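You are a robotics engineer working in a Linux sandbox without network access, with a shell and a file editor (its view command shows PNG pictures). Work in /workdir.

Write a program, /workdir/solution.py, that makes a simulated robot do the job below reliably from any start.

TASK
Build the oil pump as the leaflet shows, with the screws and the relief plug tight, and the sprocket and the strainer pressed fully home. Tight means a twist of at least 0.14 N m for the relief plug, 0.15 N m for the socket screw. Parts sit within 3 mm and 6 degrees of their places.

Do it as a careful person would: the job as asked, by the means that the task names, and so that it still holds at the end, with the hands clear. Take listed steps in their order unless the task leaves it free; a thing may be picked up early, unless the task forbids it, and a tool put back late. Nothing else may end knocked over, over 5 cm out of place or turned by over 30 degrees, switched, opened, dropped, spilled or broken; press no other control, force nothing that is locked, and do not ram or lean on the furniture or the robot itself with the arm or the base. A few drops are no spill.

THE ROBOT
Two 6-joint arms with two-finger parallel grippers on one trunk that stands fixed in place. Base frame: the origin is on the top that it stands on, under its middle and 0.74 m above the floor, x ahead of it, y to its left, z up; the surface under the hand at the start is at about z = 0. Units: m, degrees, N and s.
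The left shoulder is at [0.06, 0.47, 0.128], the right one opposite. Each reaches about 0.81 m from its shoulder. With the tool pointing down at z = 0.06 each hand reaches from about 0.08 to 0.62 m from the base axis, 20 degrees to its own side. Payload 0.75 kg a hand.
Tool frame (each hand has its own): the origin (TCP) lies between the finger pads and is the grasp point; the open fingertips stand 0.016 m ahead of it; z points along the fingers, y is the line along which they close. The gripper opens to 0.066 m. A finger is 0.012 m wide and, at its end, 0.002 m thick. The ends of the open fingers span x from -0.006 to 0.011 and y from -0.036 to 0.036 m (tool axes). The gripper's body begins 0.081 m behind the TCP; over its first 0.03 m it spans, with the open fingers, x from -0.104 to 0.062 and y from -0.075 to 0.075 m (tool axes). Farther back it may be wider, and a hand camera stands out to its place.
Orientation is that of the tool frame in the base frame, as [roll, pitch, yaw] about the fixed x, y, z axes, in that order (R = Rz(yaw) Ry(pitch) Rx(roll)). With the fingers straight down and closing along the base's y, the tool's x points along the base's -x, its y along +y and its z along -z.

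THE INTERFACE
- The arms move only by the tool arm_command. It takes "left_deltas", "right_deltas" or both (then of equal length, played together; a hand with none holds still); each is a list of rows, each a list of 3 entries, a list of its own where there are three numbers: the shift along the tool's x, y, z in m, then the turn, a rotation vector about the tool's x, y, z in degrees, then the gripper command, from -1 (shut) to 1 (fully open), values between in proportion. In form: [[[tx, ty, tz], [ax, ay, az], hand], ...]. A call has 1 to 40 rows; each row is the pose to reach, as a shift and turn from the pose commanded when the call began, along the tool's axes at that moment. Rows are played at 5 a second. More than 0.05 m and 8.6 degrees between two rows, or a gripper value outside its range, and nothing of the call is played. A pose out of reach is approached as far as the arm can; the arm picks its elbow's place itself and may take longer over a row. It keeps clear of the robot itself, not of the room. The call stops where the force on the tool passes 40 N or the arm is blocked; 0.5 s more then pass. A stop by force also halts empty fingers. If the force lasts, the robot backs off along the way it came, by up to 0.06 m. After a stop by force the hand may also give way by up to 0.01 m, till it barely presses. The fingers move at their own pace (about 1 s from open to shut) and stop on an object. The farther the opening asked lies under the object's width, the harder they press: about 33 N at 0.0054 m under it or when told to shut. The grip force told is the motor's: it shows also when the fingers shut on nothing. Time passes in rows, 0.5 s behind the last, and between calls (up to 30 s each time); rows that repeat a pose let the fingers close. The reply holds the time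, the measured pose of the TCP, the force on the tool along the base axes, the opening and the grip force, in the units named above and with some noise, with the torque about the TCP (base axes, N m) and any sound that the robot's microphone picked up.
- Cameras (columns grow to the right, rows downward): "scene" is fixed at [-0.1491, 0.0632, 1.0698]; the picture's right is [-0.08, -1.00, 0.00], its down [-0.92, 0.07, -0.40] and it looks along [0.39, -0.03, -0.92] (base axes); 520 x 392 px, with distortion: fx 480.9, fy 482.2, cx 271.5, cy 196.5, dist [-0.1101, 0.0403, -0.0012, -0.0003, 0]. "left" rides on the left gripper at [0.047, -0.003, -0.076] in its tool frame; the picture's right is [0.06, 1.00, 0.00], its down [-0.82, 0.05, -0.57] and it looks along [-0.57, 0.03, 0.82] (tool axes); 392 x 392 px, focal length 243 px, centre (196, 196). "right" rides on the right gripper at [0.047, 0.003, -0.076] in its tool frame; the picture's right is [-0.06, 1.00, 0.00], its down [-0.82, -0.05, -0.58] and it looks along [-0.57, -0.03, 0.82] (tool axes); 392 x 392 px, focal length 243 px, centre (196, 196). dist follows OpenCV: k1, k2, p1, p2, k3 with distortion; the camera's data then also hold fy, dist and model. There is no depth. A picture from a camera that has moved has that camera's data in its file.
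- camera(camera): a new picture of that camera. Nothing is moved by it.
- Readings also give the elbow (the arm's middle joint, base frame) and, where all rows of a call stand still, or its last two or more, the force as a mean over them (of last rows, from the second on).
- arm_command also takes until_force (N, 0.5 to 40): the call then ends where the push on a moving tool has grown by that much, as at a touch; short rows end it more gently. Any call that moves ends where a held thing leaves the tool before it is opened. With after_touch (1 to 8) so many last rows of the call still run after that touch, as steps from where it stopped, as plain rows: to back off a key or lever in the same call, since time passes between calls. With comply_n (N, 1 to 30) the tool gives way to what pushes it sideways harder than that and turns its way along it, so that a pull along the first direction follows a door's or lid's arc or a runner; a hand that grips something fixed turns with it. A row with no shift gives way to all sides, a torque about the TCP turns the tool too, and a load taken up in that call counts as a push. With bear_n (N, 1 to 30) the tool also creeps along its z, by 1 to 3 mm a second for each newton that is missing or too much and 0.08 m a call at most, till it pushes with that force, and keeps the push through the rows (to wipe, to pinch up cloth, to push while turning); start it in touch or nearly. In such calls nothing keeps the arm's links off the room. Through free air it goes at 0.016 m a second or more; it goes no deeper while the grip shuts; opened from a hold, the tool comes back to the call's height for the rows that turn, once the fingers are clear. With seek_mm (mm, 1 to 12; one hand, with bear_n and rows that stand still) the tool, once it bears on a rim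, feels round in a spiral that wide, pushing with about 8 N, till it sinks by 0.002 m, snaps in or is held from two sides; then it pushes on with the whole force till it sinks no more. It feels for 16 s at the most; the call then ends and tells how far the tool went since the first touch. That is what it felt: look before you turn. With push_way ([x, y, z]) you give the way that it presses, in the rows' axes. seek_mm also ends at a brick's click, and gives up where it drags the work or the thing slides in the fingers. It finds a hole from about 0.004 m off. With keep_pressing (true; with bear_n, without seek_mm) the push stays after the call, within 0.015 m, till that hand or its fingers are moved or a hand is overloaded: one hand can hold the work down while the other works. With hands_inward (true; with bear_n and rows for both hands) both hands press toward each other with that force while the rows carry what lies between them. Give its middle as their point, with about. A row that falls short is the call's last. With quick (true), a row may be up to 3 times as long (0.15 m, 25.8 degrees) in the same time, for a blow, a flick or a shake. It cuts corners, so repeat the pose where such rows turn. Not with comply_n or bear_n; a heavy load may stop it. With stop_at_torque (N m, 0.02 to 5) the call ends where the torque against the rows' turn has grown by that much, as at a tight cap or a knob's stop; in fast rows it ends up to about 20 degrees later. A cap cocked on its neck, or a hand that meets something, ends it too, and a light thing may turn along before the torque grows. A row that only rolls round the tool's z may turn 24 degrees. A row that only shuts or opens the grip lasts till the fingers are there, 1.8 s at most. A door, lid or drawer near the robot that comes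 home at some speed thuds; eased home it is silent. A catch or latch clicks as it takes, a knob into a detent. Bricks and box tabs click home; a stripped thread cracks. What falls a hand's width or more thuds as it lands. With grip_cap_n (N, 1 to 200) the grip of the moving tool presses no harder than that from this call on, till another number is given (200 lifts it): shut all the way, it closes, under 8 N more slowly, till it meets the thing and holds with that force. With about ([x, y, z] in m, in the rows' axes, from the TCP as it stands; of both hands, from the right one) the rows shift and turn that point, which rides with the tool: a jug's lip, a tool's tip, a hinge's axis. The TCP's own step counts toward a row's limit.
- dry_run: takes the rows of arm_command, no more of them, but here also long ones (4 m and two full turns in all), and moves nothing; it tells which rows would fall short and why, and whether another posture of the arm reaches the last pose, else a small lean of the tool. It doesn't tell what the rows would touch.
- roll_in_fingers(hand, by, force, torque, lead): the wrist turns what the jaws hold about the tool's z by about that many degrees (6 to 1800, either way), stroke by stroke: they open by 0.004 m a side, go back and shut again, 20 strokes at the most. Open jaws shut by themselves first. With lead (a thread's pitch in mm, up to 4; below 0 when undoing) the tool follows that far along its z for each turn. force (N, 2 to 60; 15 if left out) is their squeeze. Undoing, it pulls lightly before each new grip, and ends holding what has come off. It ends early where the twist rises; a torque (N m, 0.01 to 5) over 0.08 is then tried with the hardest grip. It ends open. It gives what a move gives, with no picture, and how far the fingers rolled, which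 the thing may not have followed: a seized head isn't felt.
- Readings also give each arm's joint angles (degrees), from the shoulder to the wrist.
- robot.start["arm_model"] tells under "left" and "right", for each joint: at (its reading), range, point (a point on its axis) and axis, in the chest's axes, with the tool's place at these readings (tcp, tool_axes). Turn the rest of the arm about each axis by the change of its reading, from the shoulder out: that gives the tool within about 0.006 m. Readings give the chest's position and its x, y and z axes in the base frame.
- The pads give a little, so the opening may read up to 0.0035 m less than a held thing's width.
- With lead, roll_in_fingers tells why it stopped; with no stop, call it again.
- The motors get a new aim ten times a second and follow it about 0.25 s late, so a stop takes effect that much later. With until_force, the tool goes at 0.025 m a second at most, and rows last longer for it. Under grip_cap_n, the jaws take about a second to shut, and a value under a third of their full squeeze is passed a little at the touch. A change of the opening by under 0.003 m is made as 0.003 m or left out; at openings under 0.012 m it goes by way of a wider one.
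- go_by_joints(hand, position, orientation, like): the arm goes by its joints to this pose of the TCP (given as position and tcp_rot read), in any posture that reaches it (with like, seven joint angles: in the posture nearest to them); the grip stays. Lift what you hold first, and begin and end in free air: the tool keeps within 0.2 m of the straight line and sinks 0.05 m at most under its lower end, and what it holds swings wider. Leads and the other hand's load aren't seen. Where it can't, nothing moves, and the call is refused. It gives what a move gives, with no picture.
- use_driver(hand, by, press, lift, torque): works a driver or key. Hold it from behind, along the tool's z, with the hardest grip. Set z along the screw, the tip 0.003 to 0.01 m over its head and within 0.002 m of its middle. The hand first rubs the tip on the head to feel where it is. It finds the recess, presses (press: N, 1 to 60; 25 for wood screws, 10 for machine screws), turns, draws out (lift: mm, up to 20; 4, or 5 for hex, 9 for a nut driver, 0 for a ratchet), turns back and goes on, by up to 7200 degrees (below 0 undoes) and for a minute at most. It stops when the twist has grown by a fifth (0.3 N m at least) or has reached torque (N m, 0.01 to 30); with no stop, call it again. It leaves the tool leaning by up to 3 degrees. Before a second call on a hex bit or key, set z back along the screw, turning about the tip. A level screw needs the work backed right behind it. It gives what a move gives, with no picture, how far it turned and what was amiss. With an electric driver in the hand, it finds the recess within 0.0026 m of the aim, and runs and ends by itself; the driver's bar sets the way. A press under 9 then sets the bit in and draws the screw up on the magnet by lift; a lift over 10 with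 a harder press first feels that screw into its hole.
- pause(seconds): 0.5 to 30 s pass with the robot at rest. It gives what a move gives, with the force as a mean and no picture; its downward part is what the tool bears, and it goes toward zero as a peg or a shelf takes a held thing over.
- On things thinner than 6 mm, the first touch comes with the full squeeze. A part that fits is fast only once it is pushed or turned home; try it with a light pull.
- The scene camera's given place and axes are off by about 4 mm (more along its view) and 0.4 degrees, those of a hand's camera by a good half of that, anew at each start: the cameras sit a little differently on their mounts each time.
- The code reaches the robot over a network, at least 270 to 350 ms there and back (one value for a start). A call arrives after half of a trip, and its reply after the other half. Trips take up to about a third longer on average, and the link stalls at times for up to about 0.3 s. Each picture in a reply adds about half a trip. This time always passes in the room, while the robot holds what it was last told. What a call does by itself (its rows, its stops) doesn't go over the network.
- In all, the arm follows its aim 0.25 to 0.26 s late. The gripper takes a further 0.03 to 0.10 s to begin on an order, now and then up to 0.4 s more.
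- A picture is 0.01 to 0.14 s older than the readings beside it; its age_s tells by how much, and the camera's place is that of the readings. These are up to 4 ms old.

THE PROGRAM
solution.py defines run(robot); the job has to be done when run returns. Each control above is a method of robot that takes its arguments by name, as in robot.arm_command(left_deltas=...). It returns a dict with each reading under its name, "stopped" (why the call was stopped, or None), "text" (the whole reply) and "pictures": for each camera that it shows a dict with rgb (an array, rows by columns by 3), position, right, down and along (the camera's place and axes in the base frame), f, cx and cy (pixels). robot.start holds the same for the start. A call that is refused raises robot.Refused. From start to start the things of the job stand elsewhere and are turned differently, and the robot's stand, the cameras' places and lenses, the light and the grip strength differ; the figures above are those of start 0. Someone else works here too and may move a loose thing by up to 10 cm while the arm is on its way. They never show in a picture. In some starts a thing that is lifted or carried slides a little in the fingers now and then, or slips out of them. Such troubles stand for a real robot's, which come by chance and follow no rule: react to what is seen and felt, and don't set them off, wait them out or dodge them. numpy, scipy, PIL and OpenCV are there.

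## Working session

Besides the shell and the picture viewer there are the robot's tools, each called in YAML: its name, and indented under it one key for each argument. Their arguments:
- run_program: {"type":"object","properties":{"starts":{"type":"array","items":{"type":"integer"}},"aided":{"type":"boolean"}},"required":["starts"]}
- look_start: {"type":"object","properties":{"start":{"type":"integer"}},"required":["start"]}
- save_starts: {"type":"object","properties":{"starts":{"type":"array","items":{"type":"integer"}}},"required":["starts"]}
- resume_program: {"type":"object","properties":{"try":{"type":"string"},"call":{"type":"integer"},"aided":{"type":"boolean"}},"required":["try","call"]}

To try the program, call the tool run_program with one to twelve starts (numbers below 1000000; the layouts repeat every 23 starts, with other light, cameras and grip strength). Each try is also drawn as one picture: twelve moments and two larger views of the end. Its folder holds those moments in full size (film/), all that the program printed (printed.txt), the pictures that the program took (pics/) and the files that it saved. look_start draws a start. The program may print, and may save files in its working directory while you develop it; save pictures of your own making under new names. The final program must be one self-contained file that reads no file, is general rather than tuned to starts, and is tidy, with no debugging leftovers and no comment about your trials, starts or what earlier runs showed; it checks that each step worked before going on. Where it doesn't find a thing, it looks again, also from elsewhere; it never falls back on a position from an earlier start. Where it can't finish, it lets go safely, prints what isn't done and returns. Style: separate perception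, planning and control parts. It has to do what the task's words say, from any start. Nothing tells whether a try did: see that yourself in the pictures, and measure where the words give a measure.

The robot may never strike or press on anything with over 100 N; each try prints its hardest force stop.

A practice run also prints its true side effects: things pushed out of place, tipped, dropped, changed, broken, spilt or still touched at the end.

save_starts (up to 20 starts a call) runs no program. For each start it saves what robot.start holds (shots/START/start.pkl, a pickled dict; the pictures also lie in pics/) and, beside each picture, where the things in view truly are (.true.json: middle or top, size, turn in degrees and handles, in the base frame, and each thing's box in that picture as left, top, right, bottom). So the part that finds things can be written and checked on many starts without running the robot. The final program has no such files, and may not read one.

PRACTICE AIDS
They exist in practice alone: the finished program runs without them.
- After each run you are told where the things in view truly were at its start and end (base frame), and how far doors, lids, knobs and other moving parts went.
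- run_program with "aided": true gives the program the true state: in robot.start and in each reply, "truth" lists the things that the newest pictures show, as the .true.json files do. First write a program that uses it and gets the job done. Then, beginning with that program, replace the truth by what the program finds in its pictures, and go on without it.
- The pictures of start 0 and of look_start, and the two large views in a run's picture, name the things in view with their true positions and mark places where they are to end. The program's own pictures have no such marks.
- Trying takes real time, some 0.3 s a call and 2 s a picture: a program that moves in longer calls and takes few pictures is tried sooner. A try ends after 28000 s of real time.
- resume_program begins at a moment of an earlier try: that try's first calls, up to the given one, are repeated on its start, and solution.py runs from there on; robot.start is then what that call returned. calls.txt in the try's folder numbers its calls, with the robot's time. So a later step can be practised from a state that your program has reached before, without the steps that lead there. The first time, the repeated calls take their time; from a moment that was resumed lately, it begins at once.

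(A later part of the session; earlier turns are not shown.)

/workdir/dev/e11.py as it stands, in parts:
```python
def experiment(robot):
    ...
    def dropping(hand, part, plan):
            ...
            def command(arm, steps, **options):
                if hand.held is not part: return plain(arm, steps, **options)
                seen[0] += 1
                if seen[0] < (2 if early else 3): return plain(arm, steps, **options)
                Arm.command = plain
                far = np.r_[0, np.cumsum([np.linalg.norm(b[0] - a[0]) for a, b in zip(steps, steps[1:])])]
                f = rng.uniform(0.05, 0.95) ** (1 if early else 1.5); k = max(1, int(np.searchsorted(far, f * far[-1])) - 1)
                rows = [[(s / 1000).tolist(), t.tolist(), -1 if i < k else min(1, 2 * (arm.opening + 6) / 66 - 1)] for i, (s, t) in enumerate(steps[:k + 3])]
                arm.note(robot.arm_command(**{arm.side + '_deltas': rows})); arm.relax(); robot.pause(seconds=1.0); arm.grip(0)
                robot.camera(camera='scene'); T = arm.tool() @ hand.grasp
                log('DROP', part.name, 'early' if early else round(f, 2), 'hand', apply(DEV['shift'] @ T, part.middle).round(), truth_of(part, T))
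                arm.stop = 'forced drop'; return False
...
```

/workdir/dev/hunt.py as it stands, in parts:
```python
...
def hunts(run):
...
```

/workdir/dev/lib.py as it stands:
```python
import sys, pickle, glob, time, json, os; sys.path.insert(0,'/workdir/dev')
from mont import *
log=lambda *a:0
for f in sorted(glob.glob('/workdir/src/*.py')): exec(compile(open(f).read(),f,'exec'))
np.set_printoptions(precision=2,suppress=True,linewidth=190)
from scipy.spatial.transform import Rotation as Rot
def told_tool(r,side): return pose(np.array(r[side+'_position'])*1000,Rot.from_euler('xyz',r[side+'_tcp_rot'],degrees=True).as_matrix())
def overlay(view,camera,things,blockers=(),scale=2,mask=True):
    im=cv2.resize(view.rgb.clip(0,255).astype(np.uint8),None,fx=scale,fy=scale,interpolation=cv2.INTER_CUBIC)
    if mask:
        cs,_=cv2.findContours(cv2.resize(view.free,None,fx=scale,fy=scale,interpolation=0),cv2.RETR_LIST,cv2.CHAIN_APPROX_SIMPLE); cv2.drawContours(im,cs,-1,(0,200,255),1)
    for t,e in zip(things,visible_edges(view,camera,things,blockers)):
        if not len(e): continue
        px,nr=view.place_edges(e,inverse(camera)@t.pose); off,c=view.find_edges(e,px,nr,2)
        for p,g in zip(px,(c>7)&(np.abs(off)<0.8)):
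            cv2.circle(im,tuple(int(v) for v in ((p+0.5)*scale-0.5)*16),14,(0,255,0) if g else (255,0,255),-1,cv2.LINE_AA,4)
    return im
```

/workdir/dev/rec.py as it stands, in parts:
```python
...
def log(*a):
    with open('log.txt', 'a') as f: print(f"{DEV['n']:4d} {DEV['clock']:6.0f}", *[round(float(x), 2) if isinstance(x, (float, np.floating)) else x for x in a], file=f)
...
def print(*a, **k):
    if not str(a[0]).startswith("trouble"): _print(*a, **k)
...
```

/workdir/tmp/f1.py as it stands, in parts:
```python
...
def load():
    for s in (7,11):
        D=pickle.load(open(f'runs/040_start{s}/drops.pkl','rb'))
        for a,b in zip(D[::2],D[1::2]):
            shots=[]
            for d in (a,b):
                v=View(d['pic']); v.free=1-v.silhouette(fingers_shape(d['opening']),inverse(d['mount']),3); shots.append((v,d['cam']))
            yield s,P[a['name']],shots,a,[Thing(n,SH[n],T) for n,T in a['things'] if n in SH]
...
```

run_program:
  starts: [155,156,157,158,159,160,161,162,163,164,166,169]
  aided: true

```text
start 155: the program ran to its end; ended at 1551 s after 731 calls; force stops 0; side effects: none; picture: runs/067_start155/film.png
truly, at the start (base frame, m): idler pin middle [0.3, 0.295, 0.023], turned -90.0 degrees; idler gear middle [0.067, 0.317, 0.012], turned -70.0 degrees; relief piston middle [0.275, -0.104, 0.015], turned -90.0 degrees; relief spring middle [0.275, -0.14, 0.015], turned -90.0 degrees; pump cover middle [0.283, 0.504, 0.014], turned -89.0 degrees; shaft seal middle [0.1, -0.186, 0.005], turned -114.0 degrees; relief plug middle [0.225, -0.178, 0.019], turned -90.0 degrees; chain sprocket middle [0.377, -0.267, 0.009], turned -97.0 degrees; oil strainer middle [0.21, 0.35, 0.044], turned -90.0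 degrees; socket screw middle [0.207, -0.14, 0.018], turned -90.0 degrees; socket screw middle [0.207, -0.104, 0.018], turned -90.0 degrees; socket screw middle [0.241, -0.14, 0.018], turned -90.0 degrees; socket screw middle [0.241, -0.104, 0.018], turned -90.0 degrees; hex key middle [0.307, -0.178, 0.07], turned -90.0 degrees; leaflet middle [0.503, 0.145, 0.133], turned -73.0 degrees
truly, at the end (base frame, m): drive gear middle [0.255, 0.111, 0.06], turned -120.0 degrees; pump cover middle [0.255, 0.095, 0.066], turned -89.0 degrees; relief plug middle [0.255, 0.017, 0.072], turned 119.0 degrees; chain sprocket middle [0.255, 0.111, 0.098], turned 110.0 degrees; oil strainer middle [0.255, 0.173, 0.078], turned -125.0 degrees; socket screw middle [0.207, -0.14, 0.018], turned -90.0 degrees; socket screw middle [0.284, 0.14, 0.064], turned 74.0 degrees; socket screw middle [0.241, -0.14, 0.018], turned -90.0 degrees; socket screw middle [0.241, -0.104, 0.018], turned -90.0 degrees; hex key middle [0.307, -0.178, 0.07], turned -90.0 degrees; leaflet middle [0.503, 0.145, 0.133], turned -73.0 degrees
failed []

start 156: the program ran to its end; ended at 2552 s after 1067 calls; force stops 0; side effects: none; picture: runs/067_start156/film.png
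truly, at the start (base frame, m): idler pin middle [0.3, 0.295, 0.023], turned -90.0 degrees; drive gear middle [0.3, 0.35, 0.05], turned -90.0 degrees; idler gear middle [0.224, 0.432, 0.012], turned -119.0 degrees; relief piston middle [0.275, -0.104, 0.015], turned -100.0 degrees; relief spring middle [0.275, -0.14, 0.015], turned -90.0 degrees; pump cover middle [0.39, 0.479, 0.014], turned -120.0 degrees; shaft seal middle [0.083, -0.229, 0.005], turned -69.0 degrees; relief plug middle [0.225, -0.178, 0.019], turned -90.0 degrees; chain sprocket middle [0.363, -0.302, 0.009], turned -70.0 degrees; oil strainer middle [0.21, 0.35, 0.044], turned -90.0 degrees; socket screw middle [0.207, -0.14, 0.018], turned -90.0 degrees; socket screw middle [0.207, -0.104, 0.018], turned -90.0 degrees; socket screw middle [0.241, -0.14, 0.018], turned -90.0 degrees; socket screw middle [0.241, -0.104, 0.018], turned -90.0 degrees; hex key middle [0.307, -0.178, 0.07], turned -90.0 degrees; leaflet middle [0.492, 0.127, 0.133], turned -104.0 degrees
truly, at the end (base frame, m): pump cover middle [0.255, 0.095, 0.066], turned -89.0 degrees; dowel middle [0.224, 0.111, 0.053], turned 59.0 degrees; relief plug middle [0.255, 0.017, 0.072], turned -30.0 degrees; chain sprocket middle [0.255, 0.111, 0.098], turned -171.0 degrees; oil strainer middle [0.255, 0.173, 0.078], turned -47.0 degrees; socket screw middle [0.207, -0.14, 0.018], turned -90.0 degrees; socket screw middle [0.241, -0.14, 0.018], turned -90.0 degrees; socket screw middle [0.241, -0.104, 0.018], turned -90.0 degrees; leaflet middle [0.493, 0.127, 0.133], turned -105.0 degrees; hex key middle [0.307, -0.178, 0.07], turned -90.0 degrees
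failed []

start 157: the program ran to its end; ended at 2041 s after 906 calls; force stops 0; side effects: none; picture: runs/067_start157/film.png
truly, at the start (base frame, m): idler pin middle [0.3, 0.295, 0.023], turned -90.0 degrees; drive gear middle [0.3, 0.349, 0.05], turned -90.0 degrees; idler gear middle [0.213, 0.431, 0.012], turned -76.0 degrees; relief piston middle [0.275, -0.104, 0.015], turned -90.0 degrees; relief spring middle [0.275, -0.14, 0.015], turned -90.0 degrees; pump cover middle [0.318, 0.508, 0.014], turned -69.0 degrees; shaft seal middle [0.112, -0.218, 0.005], turned -99.0 degrees; relief plug middle [0.225, -0.178, 0.019], turned -90.0 degrees; chain sprocket middle [0.303, -0.288, 0.009], turned -94.0 degrees; oil strainer middle [0.21, 0.35, 0.044], turned -90.0 degrees; socket screw middle [0.207, -0.14, 0.018], turned -90.0 degrees; socket screw middle [0.207, -0.104, 0.018], turned -90.0 degrees; socket screw middle [0.241, -0.14, 0.018], turned -90.0 degrees; socket screw middle [0.241, -0.104, 0.018], turned -90.0 degrees; hex key middle [0.307, -0.178, 0.07], turned -90.0 degrees; leaflet middle [0.512, 0.116, 0.133], turned -97.0 degrees
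truly, at the end (base frame, m): pump cover middle [0.255, 0.095, 0.066], turned -89.0 degrees; relief plug middle [0.255, 0.017, 0.072], turned -91.0 degrees; chain sprocket middle [0.255, 0.111, 0.098], turned -175.0 degrees; oil strainer middle [0.027, 0.105, 0.017], turned -30.0 degrees; socket screw middle [0.207, -0.14, 0.018], turned -90.0 degrees; socket screw middle [0.284, 0.14, 0.064], turned -12.0 degrees; socket screw middle [0.24, -0.139, 0.018], turned -90.0 degrees; socket screw middle [0.241, -0.104, 0.018], turned -90.0 degrees; hex key middle [0.307, -0.178, 0.07], turned -90.0 degrees; leaflet middle [0.512, 0.116, 0.133], turned -97.0 degrees
failed ['strainer']

start 158: the program ran to its end; ended at 1589 s after 745 calls; force stops 0; side effects: none; picture: runs/067_start158/film.png
truly, at the start (base frame, m): idler pin middle [0.3, 0.295, 0.023], turned -90.0 degrees; drive gear middle [0.3, 0.349, 0.05], turned -90.0 degrees; idler gear middle [0.277, 0.41, 0.012], turned -81.0 degrees; relief piston middle [0.275, -0.104, 0.015], turned -90.0 degrees; relief spring middle [0.275, -0.14, 0.015], turned -90.0 degrees; pump cover middle [0.403, 0.472, 0.014], turned -108.0 degrees; shaft seal middle [0.107, -0.279, 0.005], turned -90.0 degrees; relief plug middle [0.225, -0.178, 0.019], turned -90.0 degrees; chain sprocket middle [0.368, -0.287, 0.009], turned -59.0 degrees; oil strainer middle [0.21, 0.35, 0.044], turned -90.0 degrees; socket screw middle [0.207, -0.14, 0.018], turned -90.0 degrees; socket screw middle [0.207, -0.104, 0.018], turned -90.0 degrees; socket screw middle [0.241, -0.14, 0.018], turned -90.0 degrees; socket screw middle [0.241, -0.104, 0.018], turned -90.0 degrees; hex key middle [0.307, -0.178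, 0.07], turned -90.0 degrees; leaflet middle [0.506, 0.15, 0.133], turned -95.0 degrees
truly, at the end (base frame, m): drive gear middle [0.255, 0.111, 0.06], turned -150.0 degrees; pump cover middle [0.255, 0.095, 0.066], turned -90.0 degrees; relief plug middle [0.255, 0.017, 0.072], turned -165.0 degrees; chain sprocket middle [0.255, 0.111, 0.098], turned 150.0 degrees; oil strainer middle [0.255, 0.173, 0.078], turned -136.0 degrees; socket screw middle [0.207, -0.14, 0.018], turned -90.0 degrees; socket screw middle [0.241, -0.14, 0.018], turned -90.0 degrees; socket screw middle [0.241, -0.104, 0.018], turned -90.0 degrees; hex key middle [0.307, -0.178, 0.07], turned -90.0 degrees; leaflet middle [0.506, 0.15, 0.133], turned -95.0 degrees
failed []

start 159: the program ran to its end; ended at 2030 s after 869 calls; force stops 0; side effects: none; picture: runs/067_start159/film.png
truly, at the start (base frame, m): idler pin middle [0.3, 0.295, 0.023], turned -90.0 degrees; drive gear middle [0.3, 0.35, 0.05], turned -90.0 degrees; idler gear middle [0.093, 0.348, 0.012], turned -93.0 degrees; relief piston middle [0.275, -0.104, 0.015], turned -90.0 degrees; relief spring middle [0.275, -0.14, 0.015], turned -90.0 degrees; pump cover middle [0.375, 0.487, 0.014], turned -65.0 degrees; shaft seal middle [0.135, -0.284, 0.005], turned -65.0 degrees; relief plug middle [0.225, -0.178, 0.019], turned -90.0 degrees; chain sprocket middle [0.26, -0.311, 0.009], turned -84.0 degrees; oil strainer middle [0.21, 0.35, 0.044], turned -90.0 degrees; socket screw middle [0.207, -0.14, 0.018], turned -90.0 degrees; socket screw middle [0.207, -0.104, 0.018], turned -90.0 degrees; socket screw middle [0.241, -0.14, 0.018], turned -90.0 degrees; socket screw middle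 [0.241, -0.104, 0.018], turned -90.0 degrees; hex key middle [0.307, -0.178, 0.07], turned -90.0 degrees; leaflet middle [0.492, 0.181, 0.133], turned -94.0 degrees
truly, at the end (base frame, m): drive gear middle [0.255, 0.111, 0.06], turned -120.0 degrees; pump cover middle [0.255, 0.095, 0.066], turned -89.0 degrees; relief plug middle [0.255, 0.017, 0.072], turned -180.0 degrees; chain sprocket middle [0.255, 0.111, 0.098], turned -141.0 degrees; oil strainer middle [0.255, 0.173, 0.078], turned -70.0 degrees; socket screw middle [0.207, -0.14, 0.018], turned -90.0 degrees; socket screw middle [0.241, -0.14, 0.018], turned -90.0 degrees; socket screw middle [0.241, -0.104, 0.018], turned -90.0 degrees; leaflet middle [0.492, 0.181, 0.133], turned -94.0 degrees; hex key middle [0.307, -0.178, 0.07], turned -90.0 degrees
failed ['relief spring']

start 160: the program ran to its end; ended at 140 s after 69 calls; force stops 0; side effects: none; picture: runs/067_start160/film.png
truly, at the start (base frame, m): idler pin middle [0.3, 0.295, 0.023], turned -90.0 degrees; drive gear middle [0.3, 0.349, 0.05], turned -90.0 degrees; idler gear middle [0.282, 0.481, 0.012], turned -112.0 degrees; relief piston middle [0.275, -0.104, 0.015], turned -90.0 degrees; relief spring middle [0.275, -0.14, 0.015], turned -90.0 degrees; pump cover middle [0.407, 0.446, 0.014], turned -112.0 degrees; shaft seal middle [0.141, -0.193, 0.005], turned -57.0 degrees; dowel middle [0.247, 0.29, 0.016], turned -90.0 degrees; dowel middle [0.207, 0.29, 0.016], turned -90.0 degrees; relief plug middle [0.225, -0.178, 0.019], turned -90.0 degrees; chain sprocket middle [0.316, -0.288, 0.009], turned -73.0 degrees; oil strainer middle [0.21, 0.35, 0.044], turned -90.0 degrees; socket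 screw middle [0.207, -0.14, 0.018], turned -90.0 degrees; socket screw middle [0.207, -0.104, 0.018], turned -90.0 degrees; socket screw middle [0.241, -0.14, 0.018], turned -90.0 degrees; socket screw middle [0.241, -0.104, 0.018], turned -90.0 degrees
truly, at the end (base frame, m): idler pin middle [0.255, 0.079, 0.033], turned -90.0 degrees; drive gear middle [0.3, 0.35, 0.05], turned -89.0 degrees; idler gear middle [0.282, 0.481, 0.012], turned -112.0 degrees; relief piston middle [0.275, -0.104, 0.015], turned -90.0 degrees; relief spring middle [0.275, -0.14, 0.015], turned -90.0 degrees; pump cover middle [0.407, 0.446, 0.014], turned -112.0 degrees; shaft seal middle [0.141, -0.193, 0.005], turned -57.0 degrees; dowel middle [0.247, 0.29, 0.016], turned -90.0 degrees; dowel middle [0.207, 0.29, 0.016], turned -90.0 degrees; relief plug middle [0.225, -0.178, 0.019], turned -90.0 degrees; chain sprocket middle [0.316, -0.288, 0.009], turned -73.0 degrees; oil strainer middle [0.21, 0.35, 0.044], turned -90.0 degrees; socket screw middle [0.207, -0.14, 0.018], turned -90.0 degrees; socket screw middle [0.207, -0.104, 0.018], turned -90.0 degrees; socket screw middle [0.241, -0.14, 0.018], turned -90.0 degrees; socket screw middle [0.241, -0.104, 0.018], turned -90.0 degrees
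                                                           ~~~^^^^^^^^^
KeyError: 'shift'

start 161: the program ran to its end; ended at 4585 s after 1430 calls; force stops 0; side effects: none; picture: runs/067_start161/film.png
truly, at the start (base frame, m): idler pin middle [0.3, 0.295, 0.023], turned -90.0 degrees; drive gear middle [0.3, 0.349, 0.05], turned -90.0 degrees; idler gear middle [0.292, 0.488, 0.012], turned -108.0 degrees; relief piston middle [0.275, -0.104, 0.015], turned -90.0 degrees; relief spring middle [0.275, -0.14, 0.015], turned -90.0 degrees; pump cover middle [0.413, 0.411, 0.014], turned -54.0 degrees; shaft seal middle [0.222, -0.25, 0.005], turned -102.0 degrees; relief plug middle [0.225, -0.178, 0.019], turned -90.0 degrees; chain sprocket middle [0.246, -0.318, 0.009], turned -109.0 degrees; oil strainer middle [0.21, 0.35, 0.044], turned -90.0 degrees; socket screw middle [0.207, -0.14, 0.018], turned -90.0 degrees; socket screw middle [0.207, -0.104, 0.018], turned -90.0 degrees; socket screw middle [0.241, -0.14, 0.018], turned -90.0 degrees; socket screw middle [0.241, -0.104, 0.018], turned -90.0 degrees; hex key middle [0.307, -0.178, 0.07], turned -90.0 degrees; leaflet middle [0.507, -0.025, 0.133], turned -71.0 degrees
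truly, at the end (base frame, m): drive gear middle [0.255, 0.111, 0.06], turned -68.0 degrees; idler gear middle [0.497, 0.134, 0.015], turned -108.0 degrees; relief spring middle [0.241, -0.075, 0.006], turned 109.0 degrees; pump cover middle [0.413, 0.411, 0.014], turned -54.0 degrees; shaft seal middle [0.222, -0.25, 0.005], turned -102.0 degrees; dowel middle [0.247, 0.29, 0.016], turned -90.0 degrees; relief plug middle [0.225, -0.178, 0.019], turned -90.0 degrees; chain sprocket middle [0.246, -0.318, 0.009], turned -109.0 degrees; oil strainer middle [0.21, 0.35, 0.044], turned -90.0 degrees; socket screw middle [0.207, -0.14, 0.018], turned -90.0 degrees; socket screw middle [0.241, -0.14, 0.018], turned -90.0 degrees; hex key middle [0.307, -0.178, 0.07], turned -90.0 degrees
failed ['idler gear', 'relief spring']

start 162: the program ran to its end; ended at 4261 s after 1504 calls; force stops 0; side effects: none; picture: runs/067_start162/film.png
truly, at the start (base frame, m): idler pin middle [0.3, 0.295, 0.023], turned -90.0 degrees; drive gear middle [0.3, 0.349, 0.05], turned -90.0 degrees; relief piston middle [0.275, -0.104, 0.015], turned -90.0 degrees; relief spring middle [0.275, -0.14, 0.015], turned -90.0 degrees; pump cover middle [0.349, 0.493, 0.014], turned -82.0 degrees; shaft seal middle [0.087, -0.115, 0.005], turned -97.0 degrees; relief plug middle [0.225, -0.178, 0.019], turned -90.0 degrees; chain sprocket middle [0.249, -0.295, 0.009], turned -56.0 degrees; oil strainer middle [0.21, 0.35, 0.044], turned -90.0 degrees; socket screw middle [0.207, -0.14, 0.018], turned -90.0 degrees; socket screw middle [0.207, -0.104, 0.018], turned -90.0 degrees; socket screw middle [0.241, -0.14, 0.018], turned -90.0 degrees; socket screw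 middle [0.241, -0.104, 0.018], turned -90.0 degrees; hex key middle [0.307, -0.178, 0.07], turned -90.0 degrees; leaflet middle [0.491, 0.159, 0.133], turned -75.0 degrees
truly, at the end (base frame, m): drive gear middle [0.099, 0.171, 0.019], turned -165.0 degrees; pump cover middle [0.255, 0.095, 0.066], turned -90.0 degrees; shaft seal middle [0.087, -0.115, 0.005], turned -97.0 degrees; relief plug middle [0.255, 0.017, 0.072], turned -150.0 degrees; chain sprocket middle [0.249, -0.295, 0.009], turned -56.0 degrees; oil strainer middle [0.21, 0.35, 0.044], turned -90.0 degrees; socket screw middle [0.207, -0.14, 0.018], turned -90.0 degrees; socket screw middle [0.241, -0.14, 0.018], turned -90.0 degrees; socket screw middle [0.241, -0.104, 0.018], turned -90.0 degrees; hex key middle [0.307, -0.178, 0.07], turned -90.0 degrees; leaflet middle [0.504, 0.171, 0.133], turned -70.0 degrees
failed ['drive gear', 'screw 1']

start 163: the program ran to its end; ended at 2351 s after 1135 calls; force stops 0; side effects: op seal on the floor; picture: runs/067_start163/film.png
truly, at the start (base frame, m): idler pin middle [0.3, 0.295, 0.023], turned -90.0 degrees; drive gear middle [0.3, 0.349, 0.05], turned -90.0 degrees; idler gear middle [0.097, 0.317, 0.012], turned -60.0 degrees; relief piston middle [0.275, -0.104, 0.015], turned -90.0 degrees; relief spring middle [0.275, -0.14, 0.015], turned -90.0 degrees; pump cover middle [0.366, 0.489, 0.014], turned -73.0 degrees; shaft seal middle [0.067, -0.157, 0.005], turned -54.0 degrees; relief plug middle [0.225, -0.178, 0.019], turned -90.0 degrees; chain sprocket middle [0.252, -0.278, 0.009], turned -72.0 degrees; oil strainer middle [0.21, 0.35, 0.044], turned -90.0 degrees; socket screw middle [0.207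, -0.14, 0.018], turned -90.0 degrees; socket screw middle [0.207, -0.104, 0.018], turned -90.0 degrees; socket screw middle [0.241, -0.14, 0.018], turned -90.0 degrees; socket screw middle [0.241, -0.104, 0.018], turned -90.0 degrees; hex key middle [0.307, -0.178, 0.07], turned -90.0 degrees; leaflet middle [0.499, 0.108, 0.133], turned -83.0 degrees
truly, at the end (base frame, m): drive gear middle [0.255, 0.111, 0.06], turned -162.0 degrees; relief spring middle [0.3, -0.155, 0.021], turned 172.0 degrees; pump cover middle [0.255, 0.095, 0.066], turned -90.0 degrees; relief plug middle [0.255, 0.017, 0.072], turned -90.0 degrees; chain sprocket middle [0.252, -0.278, 0.009], turned -72.0 degrees; oil strainer middle [0.21, 0.35, 0.044], turned -90.0 degrees; socket screw middle [0.207, -0.14, 0.018], turned -90.0 degrees; socket screw middle [0.284, 0.14, 0.064], turned 151.0 degrees; socket screw middle [0.241, -0.14, 0.018], turned -92.0 degrees; socket screw middle [0.241, -0.104, 0.018], turned -90.0 degrees; hex key middle [0.307, -0.178, 0.07], turned -90.0 degrees; leaflet middle [0.499, 0.108, 0.133], turned -83.0 degrees
failed ['relief spring', 'shaft seal']

start 164: the program ran to its end; ended at 2613 s after 1146 calls; force stops 1, the hardest at 49 N; side effects: none; picture: runs/067_start164/film.png
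truly, at the start (base frame, m): idler pin middle [0.25, 0.295, 0.023], turned -90.0 degrees; drive gear middle [0.25, 0.349, 0.05], turned -90.0 degrees; idler gear middle [0.219, 0.475, 0.012], turned -54.0 degrees; relief piston middle [0.225, -0.104, 0.015], turned -90.0 degrees; relief spring middle [0.225, -0.14, 0.015], turned -90.0 degrees; pump cover middle [0.338, 0.475, 0.014], turned -105.0 degrees; shaft seal middle [0.082, -0.259, 0.005], turned -81.0 degrees; relief plug middle [0.175, -0.178, 0.019], turned -90.0 degrees; chain sprocket middle [0.243, -0.317, 0.009], turned -93.0 degrees; oil strainer middle [0.16, 0.35, 0.044], turned -90.0 degrees; socket screw middle [0.157, -0.14, 0.018], turned -90.0 degrees; socket screw middle [0.157, -0.104, 0.018], turned -90.0 degrees; socket screw middle [0.191, -0.14, 0.018], turned -90.0 degrees; socket screw middle [0.191, -0.104, 0.018], turned -90.0 degrees; hex key middle [0.257, -0.178, 0.07], turned -90.0 degrees; leaflet middle [0.405, 0.022, 0.133], turned -88.0 degrees
truly, at the end (base frame, m): drive gear middle [0.205, 0.112, 0.06], turned 45.0 degrees; pump cover middle [0.205, 0.095, 0.066], turned -89.0 degrees; relief plug middle [0.205, 0.017, 0.072], turned 165.0 degrees; chain sprocket middle [0.205, 0.111, 0.098], turned -145.0 degrees; oil strainer middle [0.205, 0.173, 0.078], turned -87.0 degrees; socket screw middle [0.157, -0.14, 0.018], turned -90.0 degrees; socket screw middle [0.234, 0.14, 0.064], turned -75.0 degrees; socket screw middle [0.191, -0.14, 0.018], turned -90.0 degrees; socket screw middle [0.19, -0.106, 0.018], turned -110.0 degrees; leaflet middle [0.406, 0.022, 0.133], turned -88.0 degrees; hex key middle [0.257, -0.178, 0.07], turned -90.0 degrees
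failed []

start 166: the program ran to its end; ended at 2683 s after 1311 calls; force stops 2, the hardest at 48 N; side effects: none; picture: runs/067_start166/film.png
truly, at the start (base frame, m): idler pin middle [0.25, 0.245, 0.023], turned -90.0 degrees; drive gear middle [0.25, 0.3, 0.05], turned -90.0 degrees; idler gear middle [0.06, 0.337, 0.012], turned -66.0 degrees; relief piston middle [0.225, -0.154, 0.015], turned -90.0 degrees; relief spring middle [0.225, -0.19, 0.015], turned -90.0 degrees; pump cover middle [0.333, 0.437, 0.014], turned -97.0 degrees; shaft seal middle [0.008, -0.17, 0.005], turned -128.0 degrees; relief plug middle [0.175, -0.228, 0.019], turned -90.0 degrees; chain sprocket middle [0.251, -0.351, 0.009], turned -124.0 degrees; oil strainer middle [0.16, 0.3, 0.044], turned -90.0 degrees; hex key middle [0.257, -0.228, 0.07], turned -90.0 degrees; leaflet middle [0.437, 0.118, 0.133], turned -82.0 degrees
truly, at the end (base frame, m): drive gear middle [0.205, 0.061, 0.06], turned -121.0 degrees; pump cover middle [0.205, 0.045, 0.066], turned -89.0 degrees; relief plug middle [0.205, -0.033, 0.072], turned -165.0 degrees; chain sprocket middle [0.205, 0.061, 0.098], turned 101.0 degrees; oil strainer middle [0.205, 0.123, 0.078], turned -107.0 degrees; socket screw middle [0.191, -0.19, 0.018], turned -90.0 degrees; hex key middle [0.257, -0.228, 0.07], turned -90.0 degrees; leaflet middle [0.437, 0.118, 0.133], turned -82.0 degrees
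failed []

start 169: the program ran to its end; ended at 1477 s after 718 calls; force stops 0; side effects: none; picture: runs/067_start169/film.png
truly, at the start (base frame, m): idler pin middle [0.25, 0.245, 0.023], turned -90.0 degrees; drive gear middle [0.25, 0.299, 0.05], turned -90.0 degrees; idler gear middle [0.013, 0.303, 0.012], turned -94.0 degrees; relief piston middle [0.225, -0.154, 0.015], turned -90.0 degrees; relief spring middle [0.225, -0.19, 0.015], turned -90.0 degrees; pump cover middle [0.257, 0.43, 0.014], turned -87.0 degrees; shaft seal middle [0.016, -0.243, 0.005], turned -68.0 degrees; relief plug middle [0.175, -0.228, 0.019], turned -90.0 degrees; chain sprocket middle [0.069, -0.326, 0.009], turned -73.0 degrees; oil strainer middle [0.16, 0.3, 0.044], turned -90.0 degrees; socket screw middle [0.157, -0.19, 0.018], turned -90.0 degrees; socket screw middle [0.157, -0.154, 0.018], turned -90.0 degrees; socket screw middle [0.191, -0.19, 0.018], turned -90.0 degrees; hex key middle [0.257, -0.228, 0.07], turned -90.0 degrees; leaflet middle [0.416, 0.068, 0.133], turned -83.0 degrees
truly, at the end (base frame, m): drive gear middle [0.205, 0.06, 0.06], turned -88.0 degrees; pump cover middle [0.205, 0.045, 0.066], turned -90.0 degrees; relief plug middle [0.205, -0.033, 0.072], turned -165.0 degrees; chain sprocket middle [0.205, 0.061, 0.098], turned 55.0 degrees; oil strainer middle [0.205, 0.123, 0.078], turned -70.0 degrees; socket screw middle [0.157, -0.19, 0.018], turned -90.0 degrees; socket screw middle [0.191, -0.19, 0.018], turned -90.0 degrees; hex key middle [0.257, -0.228, 0.07], turned -90.0 degrees; leaflet middle [0.416, 0.068, 0.133], turned -83.0 degrees
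failed []
```

```bash
cd /workdir; sed -i "s/DEV\['shift'\] @ T/DEV.get('shift', np.eye(4)) @ T/" dev/e11.py; cat > tmp/d1.py <<'E'
import glob,re,sys,collections
res=collections.defaultdict(list)
for f in sorted(glob.glob(f'runs/{sys.argv[1]}_*/log.txt')):
    cur=None
    for l in open(f):
        w=l.split()
        if ' DROP ' in l: m=re.search(r'DROP (.*?) (early|[\d.]+) hand',l); t=re.search(r'tilt (\d+)',l); cur=[m.group(1),int(w[0]),t.group(1) if t else '?',0]
        if cur and 'TROUBLE' in l: cur[3]+=1
        if cur and 'RESULT' in l: res[cur[0]].append(f"{f[14:17]}:t{cur[2]}/{int(w[0])-cur[1]}c/{cur[3]-1}"+('' if 'True' in l else 'FAIL')); cur=None
for k,v in res.items(): print(k,*v)
print(sum(map(len,res.values())))
E
python tmp/d1.py 067
```

```text
dowel 1 155:t90/115c/0 156:t90/83c/0 157:t90/102c/0 161:t89/86c/0 164:t0/115c/0
relief piston 155:t0/32c/0 158:t58/94c/0 161:t0/51c/0 164:t90/72c/0 166:t37/543c/2
relief spring 155:t90/100c/0 156:t90/90c/0 157:t90/104c/1 159:t0/97c/3FAIL 161:t90/89c/3FAIL 162:t0/41c/0 163:t90/41c/3FAIL 164:t0/75c/1 169:t68/100c/0
sprocket 155:t0/52c/0 157:t0/53c/0 158:t0/49c/0 166:t0/64c/0 169:t0/59c/0
strainer 155:t0/61c/0 156:t180/105c/0 157:t15/158c/3FAIL 158:t0/49c/0 159:t76/66c/0 164:t10/106c/1 166:t10/190c/2 169:t0/65c/0
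idler pin 156:t90/75c/0 157:t0/35c/0 158:t0/31c/0 159:t90/68c/0 161:t90/78c/0 163:t90/93c/0 164:t0/70c/0 166:t90/122c/0
drive gear 156:t103/159c/0 157:t90/65c/0 158:t0/42c/0 161:t87/69c/0 162:t103/773c/4FAIL 163:t90/220c/1 164:t90/98c/0 169:t0/45c/0
relief plug 156:t0/32c/0 158:t0/35c/0 159:t180/135c/0 162:t0/39c/0 164:t47/66c/0
cover 156:t0/50c/0 164:t0/47c/0 169:t0/57c/0
screw 1 156:t0/91c/1 157:t0/93c/0 159:t0/99c/0 162:t81/394c/3FAIL 163:t0/42c/0 164:t81/118c/0
shaft seal 156:t?/61c/0 158:t180/61c/0 159:t?/57c/0 163:t90/419c/5FAIL 164:t0/57c/0 169:t0/72c/0
idler gear 158:t90/59c/0 161:t180/919c/5FAIL 163:t0/48c/0 164:t0/58c/0 166:t0/52c/0
73
```

```bash
cd /workdir && cat > tmp/d2.py <<'E'
import sys,re
run,name=sys.argv[1:3]; n=int(sys.argv[3]) if len(sys.argv)>3 else 14; on=False; out=[]
for l in open(f'runs/{run}/log.txt'):
    if f'DROP {name}' in l: on=True
    if on and re.search(r'DROP|TROUBLE|HUNT|RESULT| cost |DOWN|gripped',l) and 'forced drop' not in l:
        l=re.sub(r'(\d\.\d)\d+',r'\1',l) if 'HUNT' not in l else re.sub(r'(?<!score )(?<![\d.])(-?\d+)\.\d+',r'\1',l.replace('rough 0 ',''))
        out.append(re.sub(r' +',' ',l.strip().replace(name,'').replace('true-believed','t-b').replace("'",''))[:150])
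    if on and 'RESULT' in l: break
print('==',run,name); print('\n'.join(out[:n]))
E
for s in 159 161 163; do python tmp/d2.py 067_start$s "relief spring" 13; done; python tmp/d2.py 067_start157 strainer 20
```

```text
== 067_start159 relief spring
269 549 DROP 0.8 hand [255. 15. 119.] t-b [ -0.1 1.5 -72.3] yaw -12.0 (89.6) tilt 0 z [0.0, 0.0]
284 589 HUNT score 0.24 filled 0 at [218 21 20] tilt 85 t-b [28 -4 26] yaw -12 (-51) tilt 0 z [0, 0]
293 620 HUNT score 0.28 filled 0 at [ 266 -104 25] tilt 0 t-b [-20 121 21] yaw -12 (-1) tilt 0 z [0, 0]
308 672 HUNT score 0.02 filled -0 at [ 546 -220 6. ] tilt 90
315 698 HUNT score 0.68 filled 0 at [ 265 -141 14] tilt 0
315 698 right cost 3.0 tool [-179.9 13.9 179.6] turn 90.0 tilt 0.0
324 726 gripped 0.0 moved [ 0.8 0.4 0.1 -0.0 0.1 -0.2]
324 726 TROUBLE the fingers have missed the [fit, fetch, pick, dropping, close_on]
336 757 HUNT score 0.68 filled 0 at [ 265 -141 14] tilt 0
336 757 right cost 3.4 tool [-179.9 13.9 149.6] turn 120.0 tilt 0.0
346 787 gripped 0.0 moved [ 0.0 -0.1 0.1 0.0 -0.0 -0.0]
346 787 TROUBLE the fingers have missed the [fit, fetch, pick, dropping, close_on]
358 819 HUNT score 0.63 filled 0 at [ 265 -141 14] tilt 0
== 067_start161 relief spring
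1337 4314 DROP 0.9 hand [259. 19. 99.] t-b [-17.7 -93.9 -92.5] yaw 109.0 (74.9) tilt 90 z [-0.0, 0.0]
1349 4340 HUNT score 0.77 filled 0 at [253 -84 6] tilt 90 t-b [-0 -0 -0] yaw 109 (-159) tilt 90 z [-0, 0]
1349 4340 TROUBLE the cant be taken [fit, fetch, plan]
1360 4373 HUNT score 0.88 filled 0 at [253 -85 6] tilt 90 t-b [-0 0 0] yaw 109 (19) tilt 90 z [-0, 0]
1360 4373 TROUBLE the cant be taken [fit, fetch, plan]
1380 4432 HUNT score 0.07 filled -0 at [ 211 -111 25] tilt 0 t-b [ 42 25 -19] yaw 109 (-1) tilt 90 z [-0, 0]
1390 4458 HUNT score 0.34 filled 0 at [300 288 25] tilt 0 t-b [ -54 -372 -19 ] yaw 109 (-1) tilt 90 z [-0, 0]
1400 4490 HUNT score 0.15 filled -0 at [ 288 -116 25 ] tilt 0 t-b [-34 31 -18] yaw 109 (-1) tilt 90 z [-0, 0]
1406 4513 HUNT score 0.02 filled 0 at [ 540 -281 10 ] tilt 0 t-b [-284 201 -3] yaw 109 (-1) tilt 90 z [-0, 0]
1415 4544 HUNT score 0.72 filled 0 at [ 288 -150 14] tilt 0 t-b [-34 65 -8] yaw 109 (-0) tilt 90 z [-0, 0]
1415 4544 right cost 3.0 tool [179.9 13.9 166.0] turn 75.0 tilt 0.0
1426 4574 gripped 0.0 moved [ 0.1 0.9 -0.0 -0.2 -0.0 0.1]
1426 4574 TROUBLE the fingers have missed the [fit, fetch, pick, dropping, close_on]
== 067_start163 relief spring
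534 1048 DROP 0.1 hand [ 249. -123. 68.] t-b [ 50.9 -31.6 -47.3] yaw 172.0 (34.4) tilt 90 z [0.0, 0.0]
546 1084 HUNT score 0.86 filled 0 at [ 300 -154 21] tilt 89 t-b [-0 1 0] yaw 172 (83) tilt 90 z [0, 0]
546 1084 TROUBLE the cant be taken [fit, fetch, plan]
556 1122 HUNT score 0.1 filled -0 at [ 301 -154 20 ] tilt 90 t-b [-0 1 0] yaw 172 (-98) tilt 90 z [0, 0]
563 1149 HUNT score 1.08 filled 0 at [ 300 -154 20] tilt 90 t-b [-0 1 0] yaw 172 (-98) tilt 90 z [0, 0]
563 1149 TROUBLE the cant be taken [fit, fetch, plan]
575 1186 HUNT score 1.08 filled 0 at [ 300 -154 21] tilt 90 t-b [-0 1 0] yaw 172 (81) tilt 90 z [0, 0]
575 1186 TROUBLE the cant be taken [fit, fetch, plan]
575 1186 RESULT fit the False
== 067_start157 strainer
745 1601 DROP early hand [211. 352. 85.] t-b [ 5.2 5.3 -39.1] yaw -91.0 (0.2) tilt 15 z [-0.0, 0.0]
776 1650 HUNT score 0.49 filled -0 at [217 356 44] tilt 0 t-b [5 4 1] yaw -91 (0) tilt 15 z [-0, 0]
788 1693 HUNT score 1.0 filled 0 at [222. 361 46] tilt 15 t-b [ 0 -0 -0] yaw -91 (1) tilt 15 z [-0, 0]
812 1722 left cost 2.6 tool [-174.3 0.1 75.7] turn None tilt 0
818 1738 gripped 48.2 moved [ 0.0 0.0 0.0 0. -0.0 0.0]
825 1758 DOWN [ 0.4 -0.9 4.5 -0.2 -0.0 0.1] F [ 0.4 -0.5 2.1] open 48.2
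836 1796 HUNT score 1.29 filled 0 at [ 60 119 39] tilt 0 t-b [ 0 -0 -0 ] yaw -19 (1) tilt 0 z [0, 0]
836 1796 left cost 0.0 tool [-179.9 0.0 105.6] turn 15.0 tilt 0.0
843 1829 gripped 48.2 moved [ 0.7 -0.2 0.1 0.0 0.1 0.0]
855 1868 TROUBLE the doesnt go in [fit, insert, enter]
864 1885 DOWN [-0.1 -0.1 -0.4 -0.0 -0.0 -0.0] F [-0.2 2.4 0.2] open 48.2
875 1919 HUNT score 1.24 filled 0 at [ 58 122 39] tilt 0 t-b [ 0 -0 -0] yaw -3 (1) tilt 0 z [0, 0]
875 1919 left cost 0.0 tool [-179.9 0.0 105.8] turn 15.0 tilt 0.0
881 1953 gripped 48.6 moved [ 0.1 0.0 0.0 -0.1 -0.0 -0.2]
886 1963 TROUBLE the left arm was stopped: stopped in row 7 (left hand): the held thing left the tool; the commanded pose is now the measured one [fit
896 1992 HUNT score 1.08 filled 0 at [ 29 109 16] tilt 75 t-b [ 2 0 -0] yaw -30 (-153) tilt 76 z [-0, 0]
896 1992 left cost 14.3 tool [ 179.9 -41.2 -153.8] turn None tilt 76
903 2032 TROUBLE the left arm was stopped: a pose is out of its reach [fit, fetch, pick, move, follow, play]
903 2032 RESULT fit the False
```

```bash
cd /workdir && awk '$1>=836 && $1<=855' runs/067_start157/log.txt | cut -c1-190 | tr -s ' '; python tmp/d2.py 067_start162 "drive gear" 26;  python tmp/d2.py 067_start162 "screw 1" 8
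```

```text
 836 1796 look#195 (0.77, 261) [-0.05 0.23 0.11 -0.01 -0.01 -0.06] 
 836 1796 HUNT strainer rough 0 score 1.29 filled 0.22 at [ 60.38 119.33 39.96] tilt 0.1 true-believed [ 0.73 -0.12 -0.1 ] yaw -19.0 (1.0) tilt 0 z [0.0, 0.08]
 836 1796 strainer left cost 0.0 tool [-179.92 0.06 105.65] turn 15.0 tilt 0.0
 836 1796 route 3 1.19
 838 1820 look#196 (0.81, 314) [-0.41 0.61 0.25 -0.06 -0.04 -0.01] 
 840 1823 look#197 (0.71, 295) [-0.37 0.55 0.68 0.05 0.03 0.01] 
 840 1823 strainer 0.3 20 [-0.2 -0.79 -0.15 0.01 0.01 -0.01] z -0.18 true-believed [0.93 0.67 0.05] yaw -19.0 (1.0) tilt 0 z [0.0, 0.08]
 840 1823 line_up 0 [ 0.67 -1.66 0. 0.13 -0.07 0.05]
 842 1828 line_up 1 [ 0.49 -0.31 0. 0.11 -0.06 0.08]
 843 1829 gripped strainer 48.2 moved [ 0.72 -0.25 0.1 0.07 0.1 0.08]
 846 1835 route 10 1.17
 848 1840 look#198 (0.8, 410) [ 0. -0.89 -0.66 0.07 -0.03 0. ] true-believed [-0.65 2.05 1.35] yaw -4.0 (15.2) tilt 1 z [0.077, 0.158]
 848 1840 grasp#199 0.38 21 [-0.23 -0.39 0.63 0.35 0.53 -0. ]
 850 1843 look#200 (0.77, 383) [ 0. -0.06 -0.09 -0.03 -0.08 0. ] true-believed [-1.23 1.77 1.88] yaw -4.0 (15.1) tilt 0 z [0.056, 0.136]
 850 1843 grasp#201 0.44 24 [-0.08 -0.18 0.7 0.2 0.56 -0. ]
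 851 1845 line_up 1 [-0.03 -0.22 0. 0.01 0.16 -1.28]
 852 1848 dipped 51.5 [-0.1 0.49 -1.45 0.59 0.2 1.18] F [-3.5 2.9 1.2] open 48.2
 853 1850 dipped again 51.5 [ 0. 0.24 -1.53 0.69 0.26 1.18] F [-1.5 1.8 4.8] open 48.2
 854 1867 ! left {'bear_n': 6, 'seek_mm': 3} None the left tool went since the first touch: [-0.0002, 0.0007, -0.0015]
 855 1868 sought 51.5 [ 0.01 0.91 -2.77 0.39 0.2 0.66] F [-0.5 0.4 -2.1] open 48.2
 855 1868 TROUBLE the strainer doesn't go in ['fit', 'insert', 'enter']
== 067_start162 drive gear
72 144 DROP 0.5 hand [289. 171. 162.] t-b [ 87.2 -68.6 -146.1] yaw -33.0 (-112.2) tilt 103 z [-0.0, 0.0]
99 224 HUNT score 0.77 filled 0 at [368 106 17] tilt 90 t-b [ 3 0 -1] yaw -33 (-123) tilt 103 z [-0, 0]
99 224 left cost 4.9 tool [ 180. 38.0 -123.5 ] turn None tilt 0
107 248 gripped 11.2 moved [-0.2 -0.1 -0. 0.0 -0.1 0.0]
116 274 DOWN [-0.5 -0.9 1.9 -0.2 0.1 -0.0] F [-1.5 -0.9 4.4] open 11.2
127 306 HUNT score 0.68 filled 0 at [125 59 16] tilt 90 t-b [-2 -1 -1] yaw -15 (-10) tilt 103 z [-0, 0]
127 306 left cost 13.6 tool [-180. 0.9 169.5] turn None tilt 90
135 346 gripped 11.2 moved [ 1. 0.0 -0.0 0.0 0.3 0.0]
144 366 DOWN [ 0.0 -0.9 3.5 -0.2 0.0 0.0] F [ 0. -0.2 1.5] open 11.2
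155 393 HUNT score 0.52 filled 0 at [ 66 182 17] tilt 90 t-b [-0 1 -0] yaw -8 (-64) tilt 104 z [-0, 0]
161 424 HUNT score 0.47 filled 0 at [ 66 184 17] tilt 90 t-b [-1 -0 -0] yaw -8 (-62) tilt 104 z [-0, 0]
169 471 HUNT score 0.26 filled -0 at [-149 222 46] tilt 0 t-b [215 -37 -29 ] yaw -8 (31) tilt 104 z [-0, 0]
177 512 HUNT score 0.45 filled 0 at [ 62 181 17] tilt 104 t-b [ 2 2 -0] yaw -8 (-67) tilt 104 z [-0, 0]
187 554 HUNT score 0.53 filled 0 at [ 66 182 17] tilt 90 t-b [-1 1 -0] yaw -8 (-63) tilt 104 z [-0, 0]
193 586 HUNT score 0.49 filled 0 at [ 65 182 17] tilt 90 t-b [-0 2 -0] yaw -8 (-64) tilt 104 z [-0, 0]
209 650 HUNT score 0.39 filled -0 at [-51 8 46] tilt 0 t-b [115 176 -29] yaw -8 (25) tilt 104 z [-0, 0]
218 692 HUNT score 0.24 filled -0 at [219 249 45] tilt 0 t-b [-154 -65 -28] yaw -8 (14) tilt 104 z [-0, 0]
224 716 HUNT score 0.19 filled -0 at [225 209 25] tilt 89 t-b [-160 -26 -8] yaw -8 (-179) tilt 104 z [-0, 0]
239 784 HUNT score 0.15 filled -0 at [193 56 25. ] tilt 90 t-b [-128 127 -8] yaw -8 (89) tilt 104 z [-0, 0]
246 811 HUNT score -0 filled -0 at [273 7 53] tilt 0 t-b [-209 176 -36] yaw -8 (-10) tilt 104 z [-0, 0]
258 854 HUNT score 0.36 filled 0 at [ 253 -198 23] tilt 100 t-b [-189 381 -6] yaw -8 (178) tilt 104 z [-0, 0]
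264 887 HUNT score 0.26 filled -0 at [ 313 -187 60] tilt 0 t-b [-249 370 -43] yaw -8 (-16) tilt 104 z [-0, 0]
283 935 HUNT score 0.38 filled -0 at [233 426 44] tilt 14 t-b [-167 -242 -27] yaw -8 (3) tilt 104 z [-0, 0]
307 984 HUNT score 0.37 filled 0 at [231 435 45] tilt 0 t-b [-165 -251 -28] yaw -8 (21) tilt 104 z [-0, 0]
318 1028 HUNT score 0.34 filled 0 at [ 343 -544 16] tilt 90 t-b [-280 728 -0] yaw -8 (-0) tilt 104 z [-0, 0]
324 1051 HUNT score 0.35 filled 0 at [ 366 -591 17 ] tilt 89 t-b [-304 774 -0] yaw -8 (88) tilt 104 z [-0, 0]
== 067_start162 screw 1
1107 3266 DROP 0.8 hand [284. 141. 119.] t-b [ 27.1 -7.5 -106.1] yaw -178.0 (135.2) tilt 81 z [0.0, 0.0]
1128 3318 HUNT score 0.1 filled -0 at [281 143 74] tilt 0 t-b [ 25 -5 -61] yaw -178 (0) tilt 81 z [0, 0]
1134 3333 HUNT score 0.3 filled 0 at [299 293 20] tilt 81 t-b [ 7 -155 -7] yaw -178 (112) tilt 81 z [0, 0]
1142 3359 HUNT score 0.6 filled 0 at [ 76 157 9] tilt 103 t-b [230 -18 3] yaw -178 (-62) tilt 81 z [0, 0]
1142 3359 left cost 13.8 tool [180. -12.0 117.1] turn None tilt 81
1150 3386 gripped 11.0 moved [ 0.1 -0.3 0.1 0.0 0.0 -0.1 ]
1158 3407 DOWN [-0.6 -3.9 6.2 -0.3 -0.1 0.0] F [-0.1 -3.3 4.1] open 11.2
1169 3434 HUNT score 0.64 filled 0 at [ 64 174 12] tilt 113 t-b [242 -35 0] yaw -178 (-173) tilt 81 z [0, 0]
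```

```bash
cd /workdir && python tmp/d2.py 067_start166 "relief piston" 60 | cut -c1-130 | awk 'NR<12 || NR>36' | head -32; grep -h -B3 "passed its limit" runs/067_start16[46]/log.txt | grep -E "TROUBLE" | cut -c1-12,175-300; cat dev/off.py
```

```text
== 067_start166 relief piston
328 715 DROP 0.1 hand [ 225. -155. 122.] t-b [ 1.6 4.4 -101.3] yaw -10.0 (-0.0) tilt 37 z [0.0, 0.0]
340 746 HUNT score 0.39 filled -0 at [ 235 -154 25] tilt 0 t-b [-0 2 -4 ] yaw -10 (-0) tilt 37 z [0, 0]
349 781 HUNT score 0.38 filled -0 at [ 235 -152 25] tilt 0 t-b [-0 1 -4] yaw -10 (-0) tilt 37 z [0, 0]
355 795 HUNT score 0.27 filled -1 at [212 -42 74] tilt 0 t-b [ 22 -109 -52] yaw -10 (-0) tilt 37 z [0, 0]
386 870 HUNT score 0.71 filled 0 at [ 235 -153 21] tilt 90 t-b [-0 2 -0] yaw -10 (-115) tilt 37 z [0, 0]
386 870 right cost 14.2 tool [-180. 15. 154.7] turn None tilt 90
392 895 gripped 12.7 moved [-0.7 1.3 0.3 -0.0 -0.1 -0.2]
392 895 TROUBLE the fingers have missed the [fit, fetch, pick, dropping, close_on]
403 938 HUNT score 0.53 filled -0 at [ 292 -191 22] tilt 0 t-b [-58 37 -6] yaw 6 (-0) tilt 0 z [0, 0]
414 972 HUNT score 0.32 filled -0 at [151 149 26] tilt 0 t-b [ 80 -304 -11] yaw 6 (-0) tilt 0 z [0, 0]
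871 1840 RESULT fit the True
1098   2499 ed pos ['fit', 'fetch', 'pick', 'move', 'follow', 'play']
1187   2475 ed pos ['fit', 'fetch', 'pick', 'move', 'follow', 'play']
1253   2570 ed pos ['fit', 'fetch', 'pick', 'move', 'follow', 'play']
"""Offline job from a checkpoint, with dry_run always agreeing."""
exec(open('/workdir/dev/lib.py').read())
class _U(pickle.Unpickler):
    def find_class(s,m,n): return globals()[n] if n in globals() and isinstance(globals()[n],type) and not m.startswith('numpy') else super().find_class(m,n)
def offline(path):
    job=_U(open(path,'rb')).load()[0]; fresh={p.name:p for p in list_parts()}
    for p in job.bench.parts: p.__dict__.update({k:v for k,v in fresh[p.name].__dict__.items() if k not in ('pose','information','where','failed_holds')})
    sh=[h.arm.chain.points[1] for h in job.hands]; nb=Bench(sh); job.bench.trunk,job.bench.room_of_trunk=nb.trunk,nb.room_of_trunk
    return job
Arm.admits=lambda s,tool,opening: np.linalg.norm(((tool[:3,3]-s.chain.points[1])*(1,1,0)))>135
```

```bash
cd /workdir && python tmp/d2.py 067_start164 strainer 6; python tmp/d2.py 067_start166 strainer 14; python tmp/d2.py 067_start166 "relief piston" 60 | cut -c1-100 | awk 'NR>=12' | awk '{print $1,$3,$5,$9,$10,$11,$12}' | tr '\n' ';'; python - <<'E'
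import pickle
for r in ('164','166','159','162'):
    H=pickle.load(open(f'runs/067_start{r}/hunts.pkl','rb')); o={}
    for i,h in enumerate(H): o.setdefault(h['name'],[]).append(i)
    print(r,{k:(v[0],v[-1]) for k,v in o.items()})
E
```

```text
== 067_start164 strainer
1040 2399 DROP 0.0 hand [159. 350. 148.] t-b [ 0.1 5.1 -103.1] yaw -117.0 (0.1) tilt 10 z [-0.0, 0.0]
1062 2444 HUNT score 0.72 filled 0 at [158 374 54] tilt 179 t-b [ 1 -12 -9] yaw -117 (153) tilt 10 z [-0, 0]
1092 2476 left cost 20.9 tool [ 179.9 -49.9 -165.2] turn None tilt 76
1098 2499 TROUBLE the left arm was stopped: stopped in row 7 (left hand): the force on the tool passed its limit at 49 N (the readings are from after 
1120 2549 HUNT score 1.47 filled 0 at [161 357 44] tilt 0 t-b [-0 -1 -0] yaw -117 (0) tilt 0 z [0, 0]
1123 2565 left cost 4.0 tool [-179.9 -14.1 90.0] turn 30.0 tilt 0.0
== 067_start166 strainer
1121 2363 DROP 0.0 hand [160. 300. 152.] t-b [ -0.0 5.5 -106.6] yaw -98.0 (0.0) tilt 10 z [0.0, 0.0]
1147 2415 HUNT score 0.91 filled 0 at [163 317 54] tilt 179 t-b [ 1 -12 -9] yaw -98 (-101) tilt 10 z [0, 0]
1181 2454 left cost 21.0 tool [179.9 -50.0 148.7 ] turn None tilt 76
1187 2475 TROUBLE the left arm was stopped: stopped in row 9 (left hand): the force on the tool passed its limit at 46 N (the readings are from after 
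1213 2522 HUNT score 0.97 filled 0 at [155 301 54] tilt 179 t-b [ 5 -1 -9] yaw -97 (163) tilt 8 z [0, 0]
1247 2550 left cost 21.0 tool [179.8 -49.8 69.3] turn None tilt 76
1253 2570 TROUBLE the left arm was stopped: stopped in row 8 (left hand): the force on the tool passed its limit at 48 N (the readings are from after 
1281 2615 HUNT score 1.26 filled 0 at [165 299 44] tilt 0 t-b [ 0. -0 -0] yaw -98 (8) tilt 0 z [0, 0]
1284 2631 left cost 0.0 tool [-179.9 -0.0 128.3] turn 0.0 tilt 0.0
1290 2644 gripped 48.7 moved [ 0.2 0.2 0.1 0.0 0.0 -0.4]
1311 2682 RESULT fit the True
421 HUNT 0.28 [225 30 61] tilt;436 HUNT 0.54 [ 292 -191 22];445 HUNT 0.43 [255 245 25 ];501 HUNT 0.5 [230 699 6] tilt;510 HUNT 0.21 [-174 -19 7] tilt;519 HUNT 0.39 [ 134 -195 19];527 HUNT 0.16 [ 279 -360 6];546 HUNT 0.32 [193 301 25] tilt;552 HUNT 0.33 [291 272 21] tilt;565 HUNT 0.51 [ 334 -617 6;590 HUNT 0.11 [253 23 61] tilt;613 HUNT 0.33 [151 148 26] tilt;619 HUNT 0.3 [201 70 61] tilt;685 HUNT 0.41 [485 700 6] tilt;694 HUNT 0.26 [-177 -4 11] tilt;700 HUNT 0.27 [-175 -55 7] tilt;741 HUNT 0.35 [184 701 6] tilt;805 HUNT 0.42 [255 300 25 ];811 HUNT 0.34 [255 246 25] tilt;828 HUNT 0.49 [ 405 -634 6;834 HUNT 0.42 [ 435 -666 6];839 TROUBLE is seen [fit, fetch, find];851 HUNT 1.05 [ 233 -155 15];851 right 1.6 150.2] turn 105.0 tilt;857 gripped moved 0.0 0.0 0.1 -0.0];871 RESULT the    ;164 {'idler pin': (0, 3), 'drive gear': (4, 6), 'idler gear': (7, 7), 'dowel 1': (8, 9), 'relief piston': (10, 11), 'relief spring': (12, 15), 'relief plug': (16, 17), 'cover': (18, 18), 'screw 1': (19, 22), 'shaft seal': (23, 23), 'strainer': (24, 25)}
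166 {'idler pin': (0, 5), 'idler gear': (6, 6), 'relief piston': (7, 34), 'sprocket': (35, 35), 'strainer': (36, 38)}
159 {'idler pin': (0, 1), 'relief spring': (2, 7), 'relief plug': (8, 10), 'screw 1': (11, 13), 'shaft seal': (14, 14), 'strainer': (15, 16)}
162 {'drive gear': (0, 55), 'relief spring': (56, 56), 'relief plug': (57, 57), 'screw 1': (58, 82)}
```

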